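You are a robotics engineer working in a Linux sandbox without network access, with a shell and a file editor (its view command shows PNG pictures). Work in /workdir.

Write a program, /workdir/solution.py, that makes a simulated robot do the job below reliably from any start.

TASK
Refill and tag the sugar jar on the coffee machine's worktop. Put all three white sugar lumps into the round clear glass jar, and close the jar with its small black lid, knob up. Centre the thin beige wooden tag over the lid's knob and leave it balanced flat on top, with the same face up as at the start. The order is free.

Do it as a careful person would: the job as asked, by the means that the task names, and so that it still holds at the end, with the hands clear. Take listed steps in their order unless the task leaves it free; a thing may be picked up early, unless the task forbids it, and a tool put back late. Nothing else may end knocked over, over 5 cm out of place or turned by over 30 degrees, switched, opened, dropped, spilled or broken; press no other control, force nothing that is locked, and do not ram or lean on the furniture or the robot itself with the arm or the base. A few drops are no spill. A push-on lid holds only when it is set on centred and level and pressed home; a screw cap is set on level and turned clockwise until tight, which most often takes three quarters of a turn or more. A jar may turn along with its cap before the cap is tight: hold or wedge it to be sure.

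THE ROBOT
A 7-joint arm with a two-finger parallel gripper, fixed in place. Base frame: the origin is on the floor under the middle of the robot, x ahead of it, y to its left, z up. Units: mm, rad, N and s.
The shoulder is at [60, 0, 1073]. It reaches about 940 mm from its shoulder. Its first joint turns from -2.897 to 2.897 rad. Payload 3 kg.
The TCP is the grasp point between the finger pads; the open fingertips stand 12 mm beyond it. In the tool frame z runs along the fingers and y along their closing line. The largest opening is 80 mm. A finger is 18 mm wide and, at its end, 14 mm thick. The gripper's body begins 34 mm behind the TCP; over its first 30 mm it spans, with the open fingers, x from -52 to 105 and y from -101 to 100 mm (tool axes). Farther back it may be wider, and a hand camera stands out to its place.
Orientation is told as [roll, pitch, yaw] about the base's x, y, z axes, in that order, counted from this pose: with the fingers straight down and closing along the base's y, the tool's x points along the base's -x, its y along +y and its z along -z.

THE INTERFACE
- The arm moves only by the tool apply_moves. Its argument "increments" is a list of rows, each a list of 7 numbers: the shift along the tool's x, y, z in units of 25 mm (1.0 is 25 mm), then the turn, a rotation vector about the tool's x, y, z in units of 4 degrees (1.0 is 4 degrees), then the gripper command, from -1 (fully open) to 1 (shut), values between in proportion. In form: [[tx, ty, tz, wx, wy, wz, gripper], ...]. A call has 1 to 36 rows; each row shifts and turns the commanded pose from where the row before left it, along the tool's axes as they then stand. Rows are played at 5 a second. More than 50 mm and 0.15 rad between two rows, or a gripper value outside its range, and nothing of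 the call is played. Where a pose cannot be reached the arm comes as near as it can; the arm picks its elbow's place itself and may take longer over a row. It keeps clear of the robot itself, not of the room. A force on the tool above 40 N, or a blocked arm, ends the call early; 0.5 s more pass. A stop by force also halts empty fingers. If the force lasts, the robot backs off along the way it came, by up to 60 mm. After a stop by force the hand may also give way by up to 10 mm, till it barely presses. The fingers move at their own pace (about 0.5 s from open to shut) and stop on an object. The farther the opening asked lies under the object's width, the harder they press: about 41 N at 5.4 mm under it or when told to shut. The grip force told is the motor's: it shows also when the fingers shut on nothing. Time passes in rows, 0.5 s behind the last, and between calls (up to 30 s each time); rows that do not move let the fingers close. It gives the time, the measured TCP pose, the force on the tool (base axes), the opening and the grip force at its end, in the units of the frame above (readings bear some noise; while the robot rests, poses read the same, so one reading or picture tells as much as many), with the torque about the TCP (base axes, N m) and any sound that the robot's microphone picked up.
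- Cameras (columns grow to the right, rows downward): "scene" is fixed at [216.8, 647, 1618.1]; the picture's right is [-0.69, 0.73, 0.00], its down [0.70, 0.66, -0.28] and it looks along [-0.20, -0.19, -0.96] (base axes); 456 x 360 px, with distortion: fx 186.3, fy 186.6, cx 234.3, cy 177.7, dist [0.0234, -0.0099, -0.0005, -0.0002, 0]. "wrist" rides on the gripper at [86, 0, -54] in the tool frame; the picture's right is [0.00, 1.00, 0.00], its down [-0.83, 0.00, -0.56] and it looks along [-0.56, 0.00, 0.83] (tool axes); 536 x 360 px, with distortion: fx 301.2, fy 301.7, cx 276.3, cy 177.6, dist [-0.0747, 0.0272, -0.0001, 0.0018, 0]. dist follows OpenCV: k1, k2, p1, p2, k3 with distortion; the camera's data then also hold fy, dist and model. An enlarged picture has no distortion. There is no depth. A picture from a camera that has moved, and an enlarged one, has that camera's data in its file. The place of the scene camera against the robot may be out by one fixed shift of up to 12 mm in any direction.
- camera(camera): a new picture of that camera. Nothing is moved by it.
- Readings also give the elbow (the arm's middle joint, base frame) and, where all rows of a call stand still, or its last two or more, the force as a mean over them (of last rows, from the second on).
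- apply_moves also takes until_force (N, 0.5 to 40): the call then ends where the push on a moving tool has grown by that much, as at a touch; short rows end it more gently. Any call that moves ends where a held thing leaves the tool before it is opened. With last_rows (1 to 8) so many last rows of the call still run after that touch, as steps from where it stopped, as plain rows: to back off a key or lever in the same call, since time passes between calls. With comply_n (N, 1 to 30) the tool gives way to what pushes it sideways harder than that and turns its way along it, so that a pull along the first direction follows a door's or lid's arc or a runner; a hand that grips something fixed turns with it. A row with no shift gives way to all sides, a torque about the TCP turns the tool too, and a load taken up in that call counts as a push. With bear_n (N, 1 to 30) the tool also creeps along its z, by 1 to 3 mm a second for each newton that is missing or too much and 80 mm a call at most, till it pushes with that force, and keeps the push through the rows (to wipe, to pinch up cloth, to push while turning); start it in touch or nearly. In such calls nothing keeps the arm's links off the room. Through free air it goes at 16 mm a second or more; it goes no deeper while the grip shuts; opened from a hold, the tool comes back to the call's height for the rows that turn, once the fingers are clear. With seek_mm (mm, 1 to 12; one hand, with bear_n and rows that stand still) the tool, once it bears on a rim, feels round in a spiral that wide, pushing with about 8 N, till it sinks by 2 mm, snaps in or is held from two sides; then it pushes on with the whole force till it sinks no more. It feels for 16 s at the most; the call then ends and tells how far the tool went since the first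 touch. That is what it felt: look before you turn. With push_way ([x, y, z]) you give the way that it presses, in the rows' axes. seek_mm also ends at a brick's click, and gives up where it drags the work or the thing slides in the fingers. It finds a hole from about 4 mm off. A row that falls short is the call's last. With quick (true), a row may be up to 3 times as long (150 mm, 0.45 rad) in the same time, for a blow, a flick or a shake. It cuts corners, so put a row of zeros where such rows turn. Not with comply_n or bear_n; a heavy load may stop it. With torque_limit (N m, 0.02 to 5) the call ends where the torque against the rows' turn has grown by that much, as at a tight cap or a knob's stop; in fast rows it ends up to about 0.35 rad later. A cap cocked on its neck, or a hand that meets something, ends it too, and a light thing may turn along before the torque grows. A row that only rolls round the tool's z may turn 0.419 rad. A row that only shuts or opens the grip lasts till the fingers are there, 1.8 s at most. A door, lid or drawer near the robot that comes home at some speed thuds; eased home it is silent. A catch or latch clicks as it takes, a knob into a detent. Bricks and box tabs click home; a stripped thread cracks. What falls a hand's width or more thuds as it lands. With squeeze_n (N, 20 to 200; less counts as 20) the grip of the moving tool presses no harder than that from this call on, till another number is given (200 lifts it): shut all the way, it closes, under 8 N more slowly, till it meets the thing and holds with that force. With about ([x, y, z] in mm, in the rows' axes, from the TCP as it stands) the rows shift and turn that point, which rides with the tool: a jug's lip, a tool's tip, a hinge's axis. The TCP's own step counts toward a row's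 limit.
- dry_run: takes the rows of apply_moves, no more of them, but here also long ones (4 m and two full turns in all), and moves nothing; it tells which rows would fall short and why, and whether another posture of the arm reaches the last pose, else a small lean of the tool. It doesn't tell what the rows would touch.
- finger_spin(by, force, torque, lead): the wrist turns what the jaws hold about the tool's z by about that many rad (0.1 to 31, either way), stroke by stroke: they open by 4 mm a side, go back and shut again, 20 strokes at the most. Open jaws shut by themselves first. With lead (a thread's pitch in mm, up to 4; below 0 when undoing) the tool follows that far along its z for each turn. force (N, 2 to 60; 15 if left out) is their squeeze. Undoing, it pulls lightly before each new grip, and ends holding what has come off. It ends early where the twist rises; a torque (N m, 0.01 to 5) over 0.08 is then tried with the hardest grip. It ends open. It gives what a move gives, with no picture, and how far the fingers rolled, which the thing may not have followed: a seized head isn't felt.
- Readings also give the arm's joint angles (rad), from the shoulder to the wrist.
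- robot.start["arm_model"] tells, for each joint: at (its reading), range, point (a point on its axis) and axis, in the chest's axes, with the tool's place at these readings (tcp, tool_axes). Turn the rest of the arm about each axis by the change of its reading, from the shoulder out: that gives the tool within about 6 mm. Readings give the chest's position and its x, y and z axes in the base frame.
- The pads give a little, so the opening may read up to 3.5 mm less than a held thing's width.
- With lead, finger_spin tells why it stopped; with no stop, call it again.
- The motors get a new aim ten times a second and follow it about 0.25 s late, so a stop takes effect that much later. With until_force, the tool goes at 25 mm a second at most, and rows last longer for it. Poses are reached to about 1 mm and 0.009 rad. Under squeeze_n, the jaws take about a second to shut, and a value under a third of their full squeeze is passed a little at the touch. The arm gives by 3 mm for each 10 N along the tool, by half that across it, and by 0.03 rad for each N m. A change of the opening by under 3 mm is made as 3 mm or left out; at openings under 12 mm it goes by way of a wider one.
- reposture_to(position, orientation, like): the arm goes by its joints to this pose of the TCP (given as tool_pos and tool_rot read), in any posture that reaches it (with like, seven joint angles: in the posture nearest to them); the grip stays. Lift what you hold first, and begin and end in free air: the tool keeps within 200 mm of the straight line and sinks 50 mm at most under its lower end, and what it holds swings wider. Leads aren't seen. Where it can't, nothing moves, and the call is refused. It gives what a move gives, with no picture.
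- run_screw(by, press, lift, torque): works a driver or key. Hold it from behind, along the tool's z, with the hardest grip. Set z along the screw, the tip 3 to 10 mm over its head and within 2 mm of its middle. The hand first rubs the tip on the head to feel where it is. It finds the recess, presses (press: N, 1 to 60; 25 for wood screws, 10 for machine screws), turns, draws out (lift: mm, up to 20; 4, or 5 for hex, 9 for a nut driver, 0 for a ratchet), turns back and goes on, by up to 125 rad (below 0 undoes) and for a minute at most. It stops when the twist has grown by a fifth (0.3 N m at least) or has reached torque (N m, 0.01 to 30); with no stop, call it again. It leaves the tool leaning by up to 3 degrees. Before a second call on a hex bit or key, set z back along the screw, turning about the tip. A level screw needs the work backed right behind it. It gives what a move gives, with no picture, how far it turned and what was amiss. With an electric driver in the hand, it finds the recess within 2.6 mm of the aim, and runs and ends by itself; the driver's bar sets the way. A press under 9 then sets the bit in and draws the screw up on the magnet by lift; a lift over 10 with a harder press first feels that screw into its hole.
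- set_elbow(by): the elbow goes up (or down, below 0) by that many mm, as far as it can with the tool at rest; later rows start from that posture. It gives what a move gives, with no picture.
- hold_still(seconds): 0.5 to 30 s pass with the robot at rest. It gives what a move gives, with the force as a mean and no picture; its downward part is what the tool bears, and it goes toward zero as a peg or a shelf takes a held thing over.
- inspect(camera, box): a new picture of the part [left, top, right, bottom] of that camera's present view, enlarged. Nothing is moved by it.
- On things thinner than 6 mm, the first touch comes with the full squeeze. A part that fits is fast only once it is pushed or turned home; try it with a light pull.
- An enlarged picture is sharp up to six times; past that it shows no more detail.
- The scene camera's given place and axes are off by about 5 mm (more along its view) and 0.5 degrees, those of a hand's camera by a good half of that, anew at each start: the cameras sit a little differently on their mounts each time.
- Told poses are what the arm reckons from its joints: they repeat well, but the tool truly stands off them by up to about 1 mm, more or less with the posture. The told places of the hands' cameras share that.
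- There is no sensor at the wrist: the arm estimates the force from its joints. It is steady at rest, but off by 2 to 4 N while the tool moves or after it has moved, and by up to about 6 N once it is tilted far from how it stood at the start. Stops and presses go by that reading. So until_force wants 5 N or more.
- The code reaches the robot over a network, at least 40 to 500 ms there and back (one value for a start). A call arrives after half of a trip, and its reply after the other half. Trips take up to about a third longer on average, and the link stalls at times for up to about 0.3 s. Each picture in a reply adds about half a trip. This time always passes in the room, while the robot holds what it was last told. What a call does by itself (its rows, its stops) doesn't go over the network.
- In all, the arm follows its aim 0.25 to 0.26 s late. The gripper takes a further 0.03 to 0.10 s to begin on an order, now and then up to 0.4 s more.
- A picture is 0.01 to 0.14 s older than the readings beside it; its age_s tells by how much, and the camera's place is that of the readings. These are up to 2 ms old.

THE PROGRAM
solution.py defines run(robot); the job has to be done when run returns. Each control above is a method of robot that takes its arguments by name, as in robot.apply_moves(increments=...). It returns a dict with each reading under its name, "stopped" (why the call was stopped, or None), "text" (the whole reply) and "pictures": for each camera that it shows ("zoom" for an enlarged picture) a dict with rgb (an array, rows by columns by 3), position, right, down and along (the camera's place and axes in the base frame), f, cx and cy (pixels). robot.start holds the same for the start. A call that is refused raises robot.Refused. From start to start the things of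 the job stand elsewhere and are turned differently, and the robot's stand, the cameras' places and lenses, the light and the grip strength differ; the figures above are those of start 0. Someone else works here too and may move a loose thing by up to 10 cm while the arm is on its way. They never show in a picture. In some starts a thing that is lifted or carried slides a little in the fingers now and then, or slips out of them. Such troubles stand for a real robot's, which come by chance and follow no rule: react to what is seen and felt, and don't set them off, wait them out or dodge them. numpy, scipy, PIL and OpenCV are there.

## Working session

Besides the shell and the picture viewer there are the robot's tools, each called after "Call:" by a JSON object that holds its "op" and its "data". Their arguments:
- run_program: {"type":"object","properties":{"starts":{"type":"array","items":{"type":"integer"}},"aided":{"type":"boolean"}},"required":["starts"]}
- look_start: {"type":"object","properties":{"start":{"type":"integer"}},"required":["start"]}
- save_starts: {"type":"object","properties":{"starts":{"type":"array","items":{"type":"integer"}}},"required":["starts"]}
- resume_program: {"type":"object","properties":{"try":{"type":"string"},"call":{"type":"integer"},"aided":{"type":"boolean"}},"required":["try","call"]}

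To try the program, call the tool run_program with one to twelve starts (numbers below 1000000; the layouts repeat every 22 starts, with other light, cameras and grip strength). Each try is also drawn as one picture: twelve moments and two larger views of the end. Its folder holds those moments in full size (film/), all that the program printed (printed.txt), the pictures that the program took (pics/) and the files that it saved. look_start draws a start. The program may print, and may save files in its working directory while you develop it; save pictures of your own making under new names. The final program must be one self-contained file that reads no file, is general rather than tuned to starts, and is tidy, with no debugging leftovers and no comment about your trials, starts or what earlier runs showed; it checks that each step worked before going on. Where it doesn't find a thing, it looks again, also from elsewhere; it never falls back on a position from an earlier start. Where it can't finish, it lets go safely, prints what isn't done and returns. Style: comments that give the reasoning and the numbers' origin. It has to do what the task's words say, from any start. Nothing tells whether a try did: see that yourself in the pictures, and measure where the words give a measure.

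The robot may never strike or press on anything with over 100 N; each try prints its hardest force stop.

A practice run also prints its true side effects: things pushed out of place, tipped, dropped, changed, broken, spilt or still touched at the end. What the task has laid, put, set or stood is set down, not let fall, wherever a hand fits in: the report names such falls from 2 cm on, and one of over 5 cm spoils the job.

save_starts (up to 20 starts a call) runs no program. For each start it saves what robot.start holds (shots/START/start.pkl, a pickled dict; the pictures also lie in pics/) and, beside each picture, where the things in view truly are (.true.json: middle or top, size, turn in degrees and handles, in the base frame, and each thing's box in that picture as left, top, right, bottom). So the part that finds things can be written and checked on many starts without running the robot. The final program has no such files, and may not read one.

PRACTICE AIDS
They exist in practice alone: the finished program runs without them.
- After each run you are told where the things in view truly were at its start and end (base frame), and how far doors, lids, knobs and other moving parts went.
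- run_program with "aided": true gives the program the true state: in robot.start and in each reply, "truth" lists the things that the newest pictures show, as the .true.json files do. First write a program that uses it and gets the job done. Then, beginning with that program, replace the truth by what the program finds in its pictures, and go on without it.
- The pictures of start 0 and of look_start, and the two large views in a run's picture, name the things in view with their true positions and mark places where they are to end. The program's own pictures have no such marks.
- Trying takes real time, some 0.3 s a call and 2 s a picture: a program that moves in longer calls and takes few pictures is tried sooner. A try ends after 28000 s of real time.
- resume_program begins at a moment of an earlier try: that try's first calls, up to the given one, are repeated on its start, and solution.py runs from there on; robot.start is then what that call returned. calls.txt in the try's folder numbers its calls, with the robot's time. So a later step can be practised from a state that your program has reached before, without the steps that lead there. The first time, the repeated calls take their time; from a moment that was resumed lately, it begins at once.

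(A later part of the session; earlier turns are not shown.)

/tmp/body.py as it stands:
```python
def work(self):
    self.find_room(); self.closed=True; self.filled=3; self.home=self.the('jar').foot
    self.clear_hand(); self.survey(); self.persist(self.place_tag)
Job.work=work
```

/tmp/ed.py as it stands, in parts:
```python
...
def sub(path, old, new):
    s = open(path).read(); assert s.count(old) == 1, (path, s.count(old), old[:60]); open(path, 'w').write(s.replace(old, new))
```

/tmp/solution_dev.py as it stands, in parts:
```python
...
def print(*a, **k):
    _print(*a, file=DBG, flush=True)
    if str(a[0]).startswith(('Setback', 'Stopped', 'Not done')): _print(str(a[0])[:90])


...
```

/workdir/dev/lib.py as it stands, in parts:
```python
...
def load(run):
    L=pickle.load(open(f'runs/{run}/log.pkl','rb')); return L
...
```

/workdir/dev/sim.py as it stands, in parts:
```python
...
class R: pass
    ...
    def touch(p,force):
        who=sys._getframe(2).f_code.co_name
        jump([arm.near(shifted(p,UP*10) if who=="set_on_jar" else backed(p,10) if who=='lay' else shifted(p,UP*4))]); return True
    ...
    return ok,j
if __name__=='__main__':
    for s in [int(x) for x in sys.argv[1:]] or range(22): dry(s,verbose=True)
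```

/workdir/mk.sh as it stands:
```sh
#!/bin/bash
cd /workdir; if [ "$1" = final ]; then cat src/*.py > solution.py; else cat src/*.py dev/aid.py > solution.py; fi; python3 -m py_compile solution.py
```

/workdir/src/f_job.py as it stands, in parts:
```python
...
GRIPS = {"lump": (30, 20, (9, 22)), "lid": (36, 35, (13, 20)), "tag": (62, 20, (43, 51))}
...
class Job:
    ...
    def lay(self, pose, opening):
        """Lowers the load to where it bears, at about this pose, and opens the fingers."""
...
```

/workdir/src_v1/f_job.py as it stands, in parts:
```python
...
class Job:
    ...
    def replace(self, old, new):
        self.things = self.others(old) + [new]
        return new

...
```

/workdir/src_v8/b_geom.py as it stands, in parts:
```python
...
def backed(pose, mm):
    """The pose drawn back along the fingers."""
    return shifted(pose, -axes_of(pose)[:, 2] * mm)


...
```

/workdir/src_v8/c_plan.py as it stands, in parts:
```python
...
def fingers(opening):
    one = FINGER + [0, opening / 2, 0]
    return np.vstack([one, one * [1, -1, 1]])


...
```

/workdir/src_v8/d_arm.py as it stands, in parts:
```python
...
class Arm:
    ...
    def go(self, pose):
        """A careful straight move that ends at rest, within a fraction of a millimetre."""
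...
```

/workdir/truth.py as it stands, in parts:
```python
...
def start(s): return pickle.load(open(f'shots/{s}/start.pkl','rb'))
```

View /workdir/runs/033_start119/film.png

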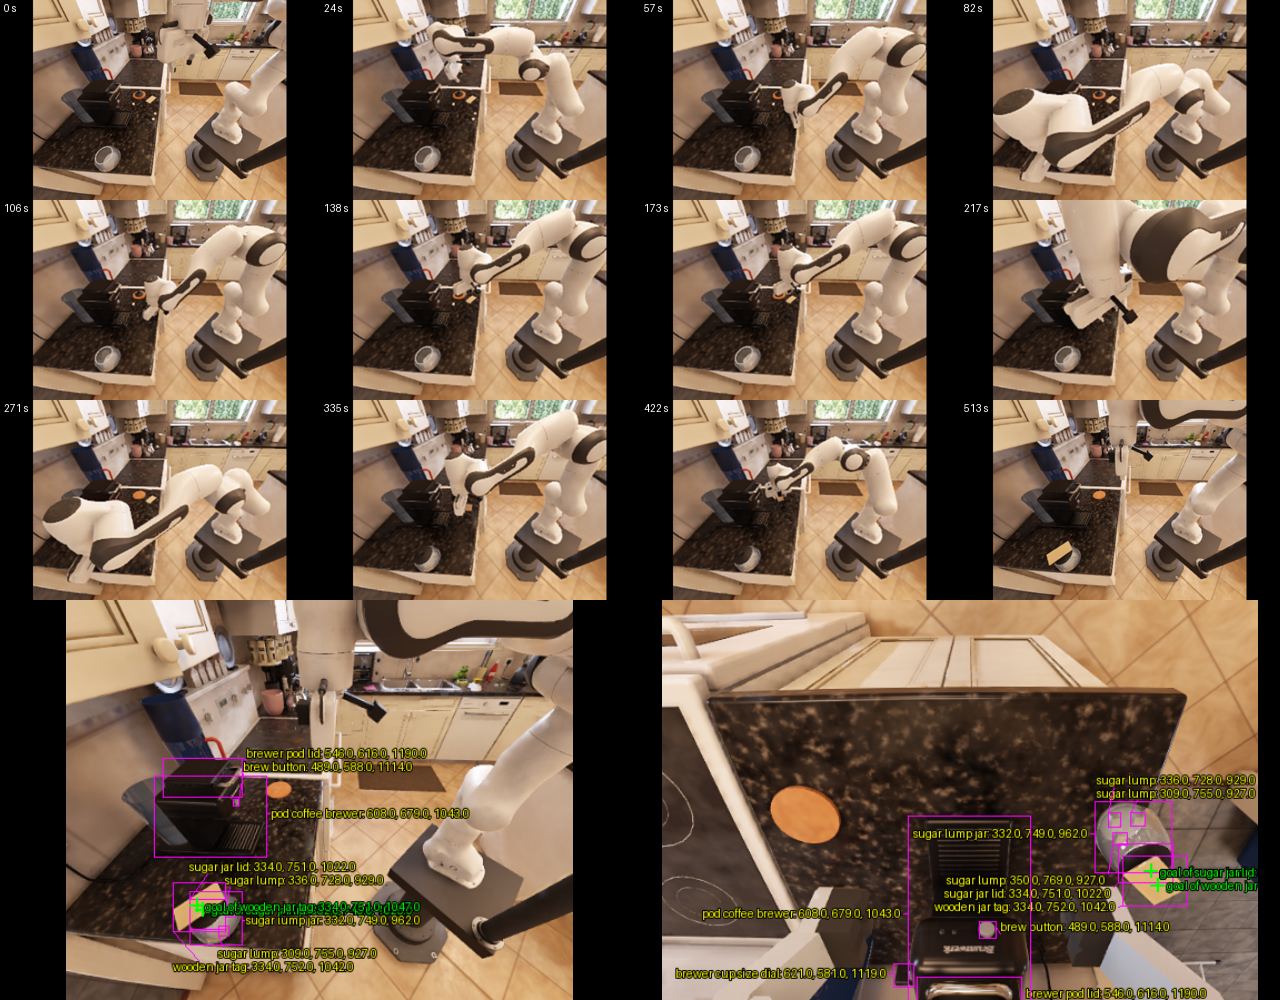

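```bash
cd /workdir && awk '$1>=158 && $1<=186' runs/033_start119/calls.txt; head -3 runs/033_start119/calls.txt; cat dev/mkresume.py; python3 - <<'E'
import cv2,numpy as np
o=[cv2.imread(f'runs/033_start119/pics/{k}_wrist.png') for k in ('188','199','211')]
o2=[cv2.imread(f'runs/033_start119/pics/{k}_wrist.png') for k in ('239','250','268')]
cv2.imwrite('/tmp/o.png',np.vstack([np.hstack(o),np.hstack(o2)]))
E
```

```text
158 297.3 s apply_moves
159 298.4 s hold_still
160 301.7 s apply_moves
161 304.1 s apply_moves
162 305.6 s apply_moves
163 310.0 s apply_moves
164 311.2 s hold_still
165 311.5 s camera
166 314.9 s apply_moves
167 316.0 s hold_still
168 316.9 s apply_moves
169 318.0 s hold_still
170 321.8 s apply_moves
171 322.9 s hold_still
172 328.9 s apply_moves
173 335.0 s apply_moves
174 336.1 s hold_still
175 336.2 s camera
176 341.6 s apply_moves
177 342.8 s hold_still
178 343.6 s apply_moves
179 344.8 s hold_still
180 352.1 s apply_moves
181 353.8 s apply_moves
182 358.0 s apply_moves
183 360.8 s apply_moves
184 361.9 s hold_still
185 362.1 s camera
186 364.6 s apply_moves
1 3.1 s apply_moves
2 4.2 s hold_still
3 4.3 s camera
# usage: mkresume.py RUN START LOOK body.py  -> solution.py that rebuilds the Job's knowledge of that moment
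import sys,pickle,numpy as np,glob
run,start,k,body=sys.argv[1:5]
S=pickle.load(open(f'shots/{start}/start.pkl','rb')); l=pickle.load(open(f'runs/{run}/log.pkl','rb'))[int(k)]
L=lambda x: None if x is None else np.asarray(x).tolist()
src=''.join(open(f).read() for f in sorted(glob.glob('src/*.py')))+open('dev/aid.py').read()
src+=f'''
_chain=Chain.__init__
Chain.__init__=lambda s,st: _chain(s,{ {k:S[k] for k in ('arm_model','chest position')}!r})
def find_room(self):
    self.room=Room({L(l['room'][0])},{float(l['room'][1])}); self.mount=np.array({L(l['mount'])})
    self.things=[Thing(k,f,np.array(a),None if s is None else np.array(s)) for k,f,a,s in {[(t[0],L(t[1]),L(t[2]),L(t[3])) for t in l['things']]}]
    self.arm.rest(); self.arm.asked=self.arm.opening
Job.find_room=find_room
_init=Job.__init__
def init(self,robot):
    robot.start=robot.hold_still(seconds=0.5); _init(self,robot)
Job.__init__=init
'''+open(body).read()
open('solution.py','w').write(src)
```

View /tmp/o.png

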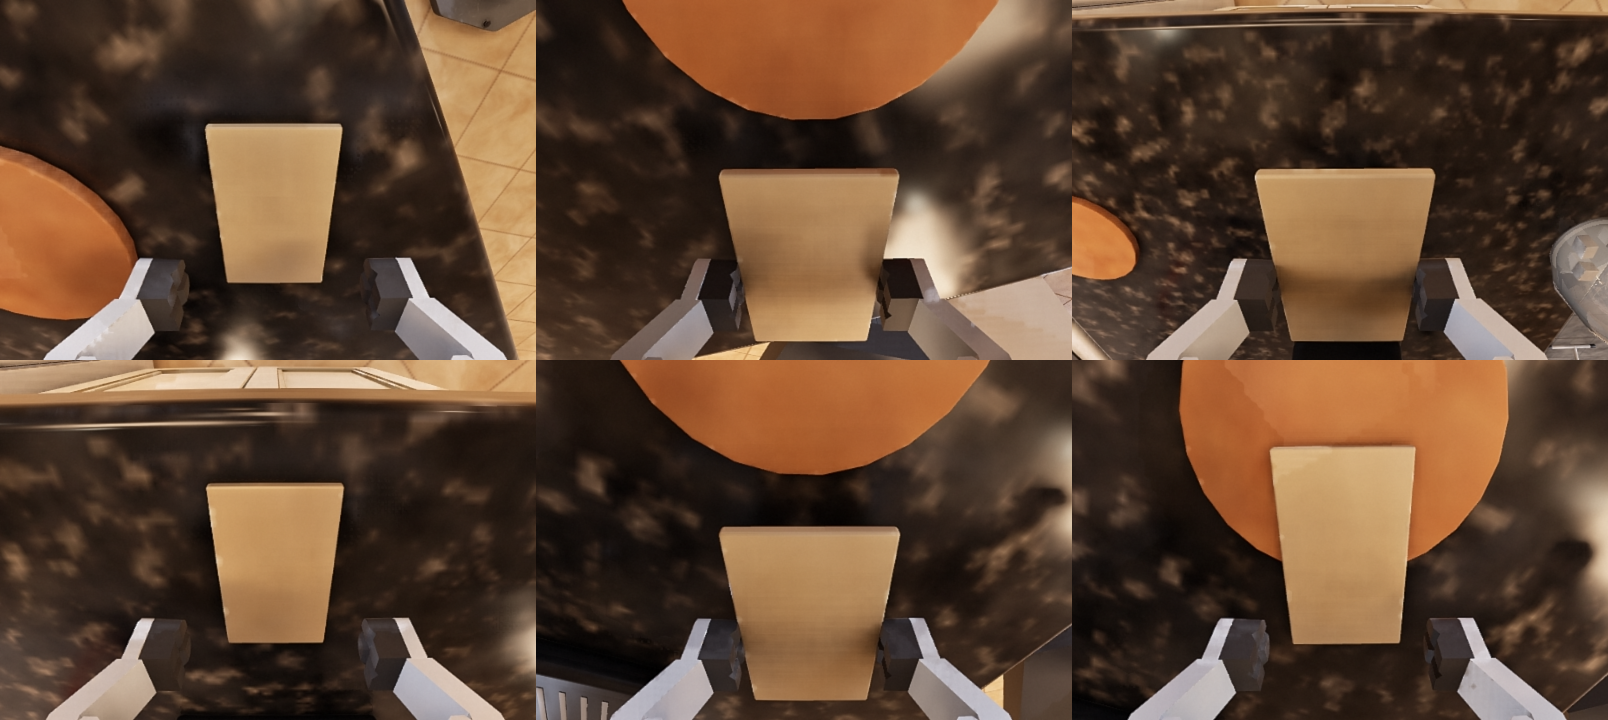

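```bash
cd /workdir && cat > solution.py <<'E'
import numpy as np
def run(robot):
    def show(tag, r): print(tag, r['tool_pos'], r['tool_rot'], r['ft_force'], r['ft_torque'], r['gripper_width'], r['gripper_force'], r.get('stopped'))
    show('start', robot.start); print(robot.start['joint angles'])
    r = robot.apply_moves(increments=[[0,0,0.04,0,0,0,1]]*22, until_force=7); show('touch', r); print(r['text'][:600])
    r = robot.hold_still(seconds=0.5); show('rest', r)
    up = (r['tool_pos'][2]-robot.start['tool_pos'][2])/25
    r = robot.apply_moves(increments=[[0,0,up/3,0,0,0,1]]*3+[[0,0,0,0,0,0,1]]*2); show('up', r)
    r = robot.apply_moves(increments=[[0,0,0.04,0,0,0,1]]*9+[[0,0,0,0,0,0,1]]*2); show('9', r)
    for i in range(8):
        r = robot.apply_moves(increments=[[0,0,0.04,0,0,0,1]]+[[0,0,0,0,0,0,1]]*2); show(i, r)
        if r['stopped'] or np.linalg.norm(r['ft_force'])>20: break
E
```

```text
(no output)
```

Call:
{"op": "resume_program", "data": {"try": "033_start119", "call": 169}}

```text
start 119: the program ran to its end; ended at 338 s after 12 calls; force stops 0; side effects: cork coaster is still touched; wooden jar tag is still touched; picture: runs/034_start119/film.png
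truly, at the start (base frame, mm): sugar lump middle [418.0, 407.0, 921.0], turned -74.0 degrees; sugar lump jar middle [332.0, 750.0, 962.0], turned -150.0 degrees; sugar lump middle [388.0, 446.0, 921.0], turned -21.0 degrees; sugar lump middle [610.0, 477.0, 921.0], turned -177.0 degrees; sugar jar lid middle [679.0, 382.0, 941.0], turned -45.0 degrees; wooden jar tag middle [565.0, 337.0, 917.0], turned 103.0 degrees; brew button middle [489.0, 588.0, 1114.0], slid to -0.0 (shut 0.0, open 3.0); brewer pod lid middle [546.0, 616.0, 1190.0], turned to -0.0 degrees (shut 0.0, open 85.0)
truly, at the end (base frame, mm): sugar lump middle [309.0, 755.0, 927.0], turned -132.0 degrees; sugar lump jar middle [332.0, 749.0, 962.0], turned -150.0 degrees; sugar lump middle [336.0, 728.0, 929.0], turned -125.0 degrees; sugar jar lid middle [334.0, 751.0, 1022.0], turned -44.0 degrees; wooden jar tag middle [637.0, 365.0, 925.0], turned -158.0 degrees; cork coaster middle [679.0, 382.0, 919.0], turned -45.0 degrees; pod coffee brewer middle [608.0, 679.0, 1043.0], turned -45.0 degrees; brew button middle [489.0, 588.0, 1114.0], slid to -0.0 (shut 0.0, open 3.0); brewer pod lid middle [546.0, 616.0, 1190.0], turned to -0.0 degrees (shut 0.0, open 85.0); water pitcher middle [891.0, 576.0, 1100.0], turned -25.0 degrees; brewer water tank middle [677.0, 748.0, 1033.0], turned -45.0 degrees
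truly, parts that move: brew button slides from 0 (shut) to 3 (open) mm: -0 at the start, -0 to -0 on the way, -0 at the end; brewer pod lid turns from 0 (shut) to 85 (open) degrees: -0 at the start, -0 to -0 on the way, -0 at the end; coffee corner cupboard right door turns from 0 (shut) to 100 (open) degrees: 0 at the start, 0 to 0 on the way, 0 at the end
start [636.1, 364.7, 947.5] [-0.007, 0.009, -2.761] [-0.7, 1.0, 0.0] [0.0, 0.21, -0.01] 47.1 18.1 None
[0.541, 0.524, 0.026, 1.655, -0.009, 0.953, -2.953]
touch [636.4, 364.2, 935.8] [-0.001, 0.01, -2.763] [-1.5, 0.3, 1.1] [-0.15, 0.1, 0.12] 47.1 18.8 stopped in row 18: the force on the tool changed by as much as was asked; the commanded pose now lies on the row's line, as far along as the tool got
time_s: 322.2
tool_pos: [636.4, 364.2, 935.8]
tool_rot: [-0.001, 0.01, -2.763]
ft_force: [-1.5, 0.3, 1.1]
ft_torque: [-0.15, 0.1, 0.12]
gripper_width: 47.1
gripper_force: 18.8
joint angles: [0.572, 0.539, -0.01, 1.663, 0.007, 0.929, -2.962]
elbow: [255.9, 125.8, 1302.2]
joints allow a turn about the tool's z of: [5.411, -1.047]
chest position: [-0.0, 0.1, 1073.0]
chest axes: [[1.0, 0.0, 0.0], [0.0, 1.0, 0.0], [0.0, 0.0, 1.0]]
stopped in row 18: the force on the tool changed by as much as was asked; the commanded pose now lies on the row's line, as far along as the tool got
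rest [636.5, 364.2, 935.8] [-0.001, 0.01, -2.763] [-1.4, 0.3, 1.0] [-0.15, 0.11, 0.12] 47.1 19.0 None
up [636.1, 364.4, 947.3] [-0.003, 0.01, -2.763] [-0.2, -0.3, -0.4] [0.01, 0.21, -0.22] 47.1 18.9 None
9 [636.2, 364.4, 938.5] [-0.003, 0.01, -2.763] [-0.7, 0.1, 1.5] [-0.02, 0.29, 0.25] 47.1 18.6 None
0 [636.3, 364.5, 937.5] [-0.003, 0.01, -2.763] [-1.3, 0.3, 1.8] [0.01, 0.17, 0.21] 47.1 18.6 None
1 [636.4, 364.8, 936.8] [-0.003, 0.01, -2.763] [-1.3, 0.3, 1.5] [-0.01, 0.14, 0.18] 47.1 18.5 None
2 [636.0, 364.5, 935.7] [-0.001, 0.01, -2.763] [-1.7, -0.2, 1.6] [0.08, 0.11, 0.18] 47.1 19.1 None
3 [636.0, 364.6, 935.6] [-0.001, 0.01, -2.763] [-1.5, -0.3, 4.0] [0.07, 0.12, 0.18] 47.1 19.0 None
4 [636.0, 364.6, 935.6] [-0.001, 0.01, -2.763] [-2.6, -0.1, 6.7] [-0.04, 0.08, 0.16] 47.1 19.4 None
5 [636.1, 364.6, 935.6] [-0.001, 0.01, -2.763] [-2.5, -0.7, 7.8] [0.07, 0.16, 0.18] 47.1 18.4 None
6 [636.2, 364.7, 935.6] [-0.001, 0.01, -2.763] [-2.3, 0.3, 7.9] [0.04, 0.1, 0.16] 47.1 19.5 None
7 [636.3, 364.7, 935.6] [0.0, 0.012, -2.763] [-4.1, -1.9, 11.9] [0.04, 0.16, 0.15] 47.1 19.1 None
```

```bash
cd /workdir && ./mk.sh final && python3 -c "
import json,glob
d=json.load(open(glob.glob('shots/0/pics/*wrist.true.json')[0]));d=d['things'] if isinstance(d,dict) else d
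print([t for t in d if 'tag' in t['name']] or d[0])
d=json.load(open(glob.glob('shots/0/pics/*scene.true.json')[0]));d=d['things'] if isinstance(d,dict) else d
print([t for t in d if 'tag' in t['name']])"
cat > dev/grain.py <<'E'
# usage: grain.py RUN:k ... -> /tmp/o.png: the tag's face, rectified, with its contrast stretched
import sys,cv2,numpy as np
def face(f):
    im=cv2.imread(f); rgb=im[...,::-1].astype(np.float32)
    b=np.minimum(rgb@np.float32([1,.4,-1.2]),rgb@np.float32([-2.2,3.3,1.2]))
    m=cv2.morphologyEx(np.uint8(b>0.6*np.median(b[180:240,260:295])),cv2.MORPH_OPEN,np.ones((7,7)))
    n,lab=cv2.connectedComponents(m); c=max(cv2.findContours(np.uint8(lab==lab[210,277]),0,1)[0],key=cv2.contourArea)
    h=cv2.convexHull(c)[:,0].astype(np.float32)
    q=np.float32([h[np.argmin(h.sum(1))],h[np.argmax(h[:,0]-h[:,1])],h[np.argmax(h.sum(1))],h[np.argmin(h[:,0]-h[:,1])]])
    w=cv2.warpPerspective(np.log(rgb.mean(2)+10),cv2.getPerspectiveTransform(q,np.float32([[0,0],[144,0],[144,255],[0,255]])),(144,255))[12:-8,6:-6]
    return cv2.GaussianBlur(w,(0,0),1.5)-cv2.GaussianBlur(w,(0,0),12)
if __name__=='__main__':
    F=[face('runs/%s/pics/%s_wrist.png'%tuple(a.split(':'))) for a in sys.argv[1:]]
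    T=[]
    for a,f in zip(sys.argv[1:],F):
        t=cv2.copyMakeBorder(np.uint8((128+f*5000).clip(0,255)),20,4,4,4,0); cv2.putText(t,a.split('start')[1],(4,14),0,.45,255); T.append(t)
    while len(T)%7: T.append(T[0]*0)
    cv2.imwrite('/tmp/o.png',cv2.resize(np.vstack([np.hstack(T[i:i+7]) for i in range(0,len(T),7)]),None,fx=1.4,fy=1.4))
E
python3 dev/grain.py 033_start115:{245,278,311,351,403,437,469} 033_start117:{231,271,310} 033_start131:{214,254,286} 033_start119:188
```

```text
[{'name': 'wooden jar tag', 'centre': [456.0, 330.0, 917.0], 'size': [85.0, 48.0, 4.0], 'yaw': -105.0, 'tilt': 0, 'foot_top_z': [915.0, 919.0], 'box': [164, 237, 205, 261]}]
[{'name': 'wooden jar tag', 'centre': [456.0, 330.0, 917.0], 'size': [85.0, 48.0, 4.0], 'yaw': -105.0, 'tilt': 0, 'foot_top_z': [915.0, 919.0], 'box': [114, 208, 136, 235]}]
```

View /tmp/o.png

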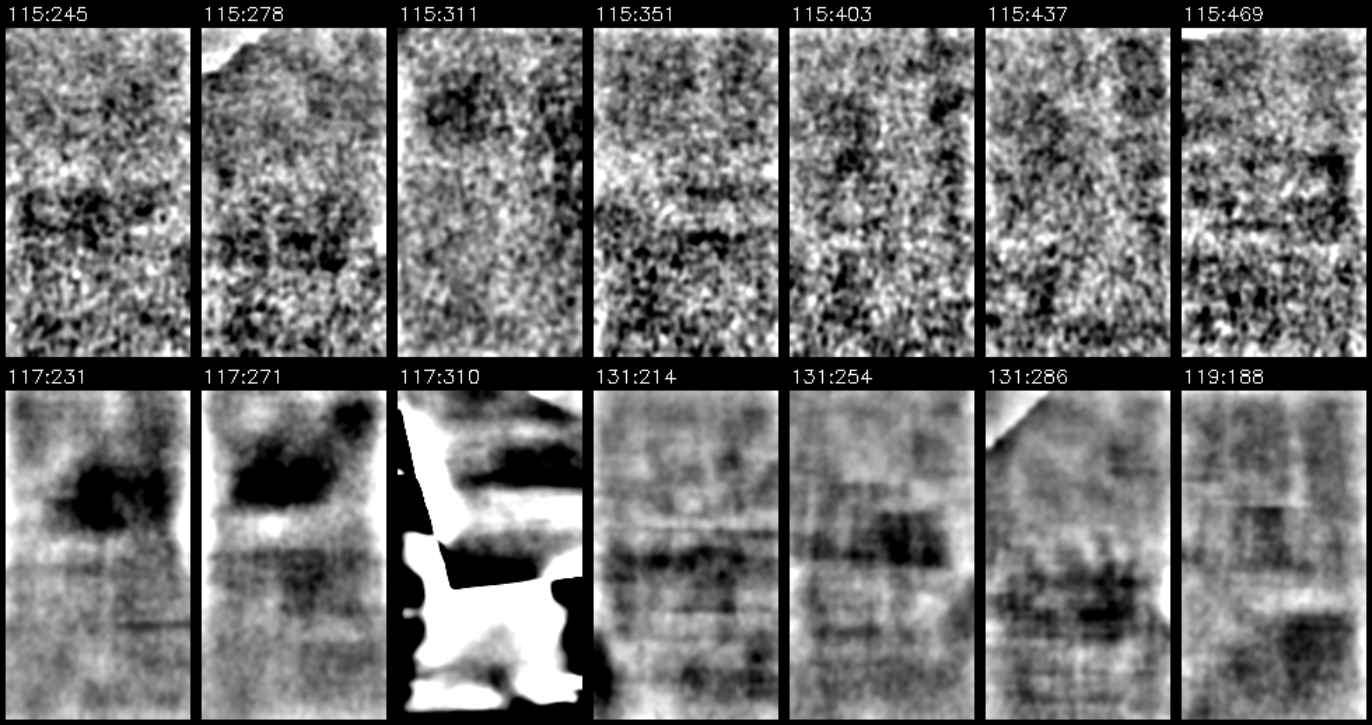

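```bash
cd /workdir && cat > solution.py <<'E'
def run(robot):
    for camera in ("wrist", "scene"):
        truth = robot.camera(camera=camera)["truth"]
        truth = truth["things"] if isinstance(truth, dict) else truth
        print(camera, [(t["name"], t["centre"], t.get("tilt")) for t in truth
                       if "sugar" in t["name"] or "tag" in t["name"]])
E
python3 - <<'E'
import pickle,glob,re
n=0
for f in sorted(glob.glob('/workdir/runs/*/log.pkl')):
    try: L=pickle.load(open(f,'rb'))
    except Exception as e: continue
    tl=set()
    for l in L:
        T=l.get('truth') or []
        T=T['things'] if isinstance(T,dict) else T
        tl|={round(t.get('tilt',0)) for t in T if 'tag' in t['name']}
    p=open(f.replace('log.pkl','printed.txt')).read()
    s=len(re.findall('left the tool|slipped out',p))
    if s or max(tl,default=0)>60: print(f.split('/')[3],'slips',s,'max tilt',max(tl,default=0),end=' | ')
E
```

```text
007_start10 slips 1 max tilt 0 | 010_start10 slips 3 max tilt 0 | 011_start19 slips 1 max tilt 0 | 013_start6 slips 1 max tilt 13 | 014_start6 slips 1 max tilt 0 | 015_start55 slips 2 max tilt 67 | 015_start58 slips 2 max tilt 20 | 015_start65 slips 1 max tilt 0 | 017_start3 slips 1 max tilt 3 | 018_start53 slips 2 max tilt 10 | 018_start54 slips 3 max tilt 7 | 018_start55 slips 1 max tilt 3 | 018_start61 slips 2 max tilt 4 | 019_start0 slips 1 max tilt 6 | 019_start16 slips 2 max tilt 7 | 019_start20 slips 6 max tilt 9 | 020_start20 slips 1 max tilt 9 | 020_start45 slips 3 max tilt 4 | 020_start54 slips 1 max tilt 0 | 027_start78 slips 1 max tilt 4 | 027_start81 slips 1 max tilt 5 | 027_start87 slips 1 max tilt 2 | 027_start89 slips 1 max tilt 2 | 031_start76 slips 1 max tilt 2 | 031_start85 slips 1 max tilt 1 | 031_start97 slips 2 max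 tilt 8 | 
```

Call:
{"op": "resume_program", "data": {"try": "033_start115", "call": 450, "aided": true}}

```text
start 115: the program ran to its end; ended at 917 s after 2 calls; force stops 0; side effects: none; picture: runs/035_start115/film.png
truly, at the start (base frame, mm): sugar lump middle [480.0, 377.0, 921.0], turned 99.0 degrees; sugar lump jar middle [270.0, 618.0, 962.0], turned -43.0 degrees; sugar lump middle [538.0, 368.0, 921.0], turned -172.0 degrees; sugar lump middle [423.0, 626.0, 921.0], turned 18.0 degrees; sugar jar lid middle [679.0, 382.0, 941.0], turned -45.0 degrees; wooden jar tag middle [573.0, 446.0, 917.0], turned -46.0 degrees; brew button middle [489.0, 588.0, 1114.0], slid to -0.0 (shut 0.0, open 3.0); brewer pod lid middle [546.0, 616.0, 1190.0], turned to -0.0 degrees (shut 0.0, open 85.0)
truly, at the end (base frame, mm): sugar lump middle [268.0, 604.0, 927.0], turned 85.0 degrees; sugar lump jar middle [270.0, 619.0, 962.0], turned -42.0 degrees; sugar lump middle [282.0, 642.0, 929.0], turned 58.0 degrees; sugar lump middle [291.0, 621.0, 927.0], turned 134.0 degrees; sugar jar lid middle [270.0, 619.0, 1022.0], turned -33.0 degrees; wooden jar tag middle [270.0, 619.0, 1042.0], turned 45.0 degrees; brew button middle [489.0, 588.0, 1114.0], slid to -0.0 (shut 0.0, open 3.0); brewer pod lid middle [546.0, 616.0, 1190.0], turned to -0.0 degrees (shut 0.0, open 85.0); brewer cup size dial middle [621.0, 581.0, 1119.0], turned to 0.0 degrees (shut 0.0, open 90.0); pod coffee brewer middle [608.0, 679.0, 1043.0], turned -45.0 degrees
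truly, parts that move: brew button slides from 0 (shut) to 3 (open) mm: -0 at the start, -0 to -0 on the way, -0 at the end; brewer pod lid turns from 0 (shut) to 85 (open) degrees: -0 at the start, -0 to -0 on the way, -0 at the end; brewer cup size dial turns from 0 (shut) to 90 (open) degrees: 0 at the start, 0 to 0 on the way, 0 at the end; coffee corner cupboard right door turns from 0 (shut) to 100 (open) degrees: 0 at the start, 0 to 0 on the way, 0 at the end; range front left knob turns from 0 (shut) to 270 (open) degrees: 0 at the start, 0 to 0 on the way, 0 at the end; range back left knob turns from 0 (shut) to 270 (open) degrees: 0 at the start, 0 to 0 on the way, 0 at the end
wrist [('sugar lump', [268.0, 604.0, 927.0], 0), ('sugar lump jar', [270.0, 619.0, 962.0], 0), ('sugar lump', [282.0, 642.0, 929.0], 90), ('sugar lump', [291.0, 621.0, 927.0], 180), ('sugar jar lid', [270.0, 619.0, 1022.0], 0), ('wooden jar tag', [270.0, 619.0, 1042.0], 0)]
scene [('sugar lump', [268.0, 604.0, 927.0], 0), ('sugar lump jar', [270.0, 619.0, 962.0], 0), ('sugar lump', [282.0, 642.0, 929.0], 90), ('sugar lump', [291.0, 621.0, 927.0], 180), ('sugar jar lid', [270.0, 619.0, 1022.0], 0), ('wooden jar tag', [270.0, 619.0, 1042.0], 0)]
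```

```bash
cd /workdir && grep -n "def lay" -A 10 src/f_job.py && grep -n "self.lay(" src/f_job.py && grep -c step_back src/f_job.py && python3 - <<'E'
import cv2,glob,json,numpy as np
fs=sorted(glob.glob('/workdir/runs/033_start121/pics/*wrist.json'))
near=[f for f in fs if np.hypot(*(np.array(json.load(open(f))['position'][:2])-[360,448]))<100 and json.load(open(f))['position'][2]<1140]
print([f[-14:-11] for f in near])
ims=[cv2.imread(f.replace('.json','.png'))[20:300,150:400] for f in near[-7:]]
cv2.imwrite('/tmp/o.png',np.hstack(ims))
E
```

```text
597:    def lay(self, pose, opening):
598-        """Lowers the load to where it bears, at about this pose, and opens the fingers."""
599-        arm = self.arm
600-        arm.touch(backed(pose, -10))
601-        if arm.pose[2] > pose[2] + 15:
602-            raise Trouble(f"the {self.held.kind} met something on its way down")
603-        self.things.append(self.held.carried(ZERO, pose))
604-        arm.grip(opening)
605-        self.held = None
606-
607-    def put_down(self):
615:        self.lay(last, way.opening)
641:        self.lay(pose, GRIPS["tag"][0])
2
['048', '055', '091', '098', '126', '132', '168', '175', '181', '240', '246', '252']
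```

View /tmp/o.png

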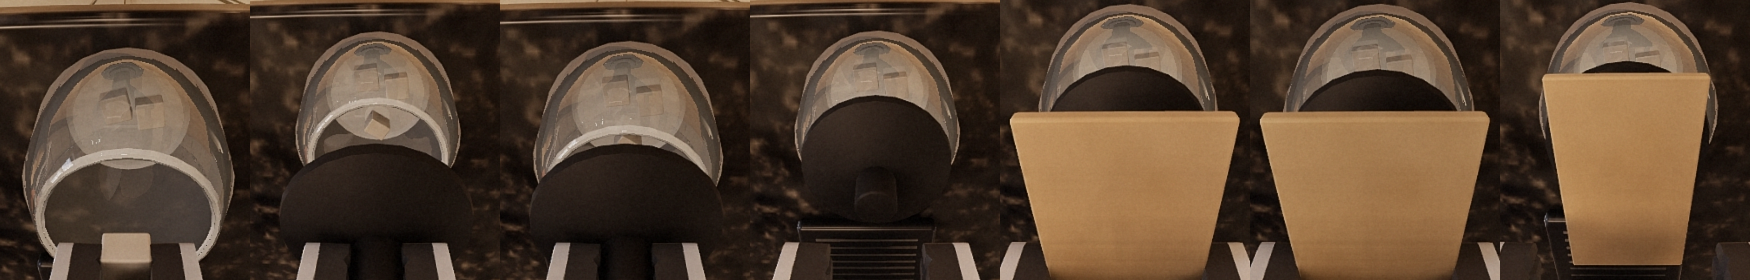

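```bash
cd /workdir && cp -r src src_v9 && python3 - <<'E'
exec(open('/tmp/ed.py').read())
sub('src/f_job.py', '''    def lay(self, pose, opening):
        """Lowers the load to where it bears, at about this pose, and opens the fingers."""
        arm = self.arm
        arm.touch(backed(pose, -10))
''', '''    def lay(self, pose, opening, beyond=10):
        """Lowers the load to where it bears, at most this far beyond the pose, and lets go."""
        arm = self.arm
        arm.touch(backed(pose, -beyond))
''')
sub('src/f_job.py', '''        self.lay(pose, GRIPS["tag"][0])
''', '''        # The fingertips are level with the tag's underside, and shouldn't press on the coaster.
        self.lay(pose, GRIPS["tag"][0], -1.5)
''')
E
awk 'length>100' src/*.py; ./mk.sh final && python3 dev/sim.py 0 8 9 | cut -c1-200; wc -l solution.py; tail -12 solution.py; md5sum solution.py
```

```text
0 6 L[-17,0] >[0,0] L[20,-6] >[0,0] L[-3,0] >[0,0] lid[0,0] >[0,0] tag[30,0] >[128,0] deep[128,0] >[0,0] end h 365 4s
8 6 L[-46,0] >[-45,-9] L[-8,0] >[-45,-9] L/[-23,-23] >[-45,-9] lid[0,0] >[-68,0] tag[165,0] >[122,0] RE deep[122,-9] >[-68,-9] end h 365 4s
9 5 L[24,0] >[0,-9] L[-29,0] >[0,-9] L/[-42,-6] >[0,-9] lid[0,-9] >[0,-9] tag[58,0] >[157,0] deep[157,9] >[-135,9] end h 365 8s
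1893 solution.py
            ("the jar isn't closed", self.closed),
            ("the tag isn't on the knob", self.tagged)) if not done]


def run(robot):
    job = Job(robot)
    try:
        job.work()
    except Trouble as trouble:
        print(f"Stopped: {trouble}.")
    for words in job.undone():
        print(f"Not done: {words}.")
a5e681360689cee7280506295178f950  solution.py
```

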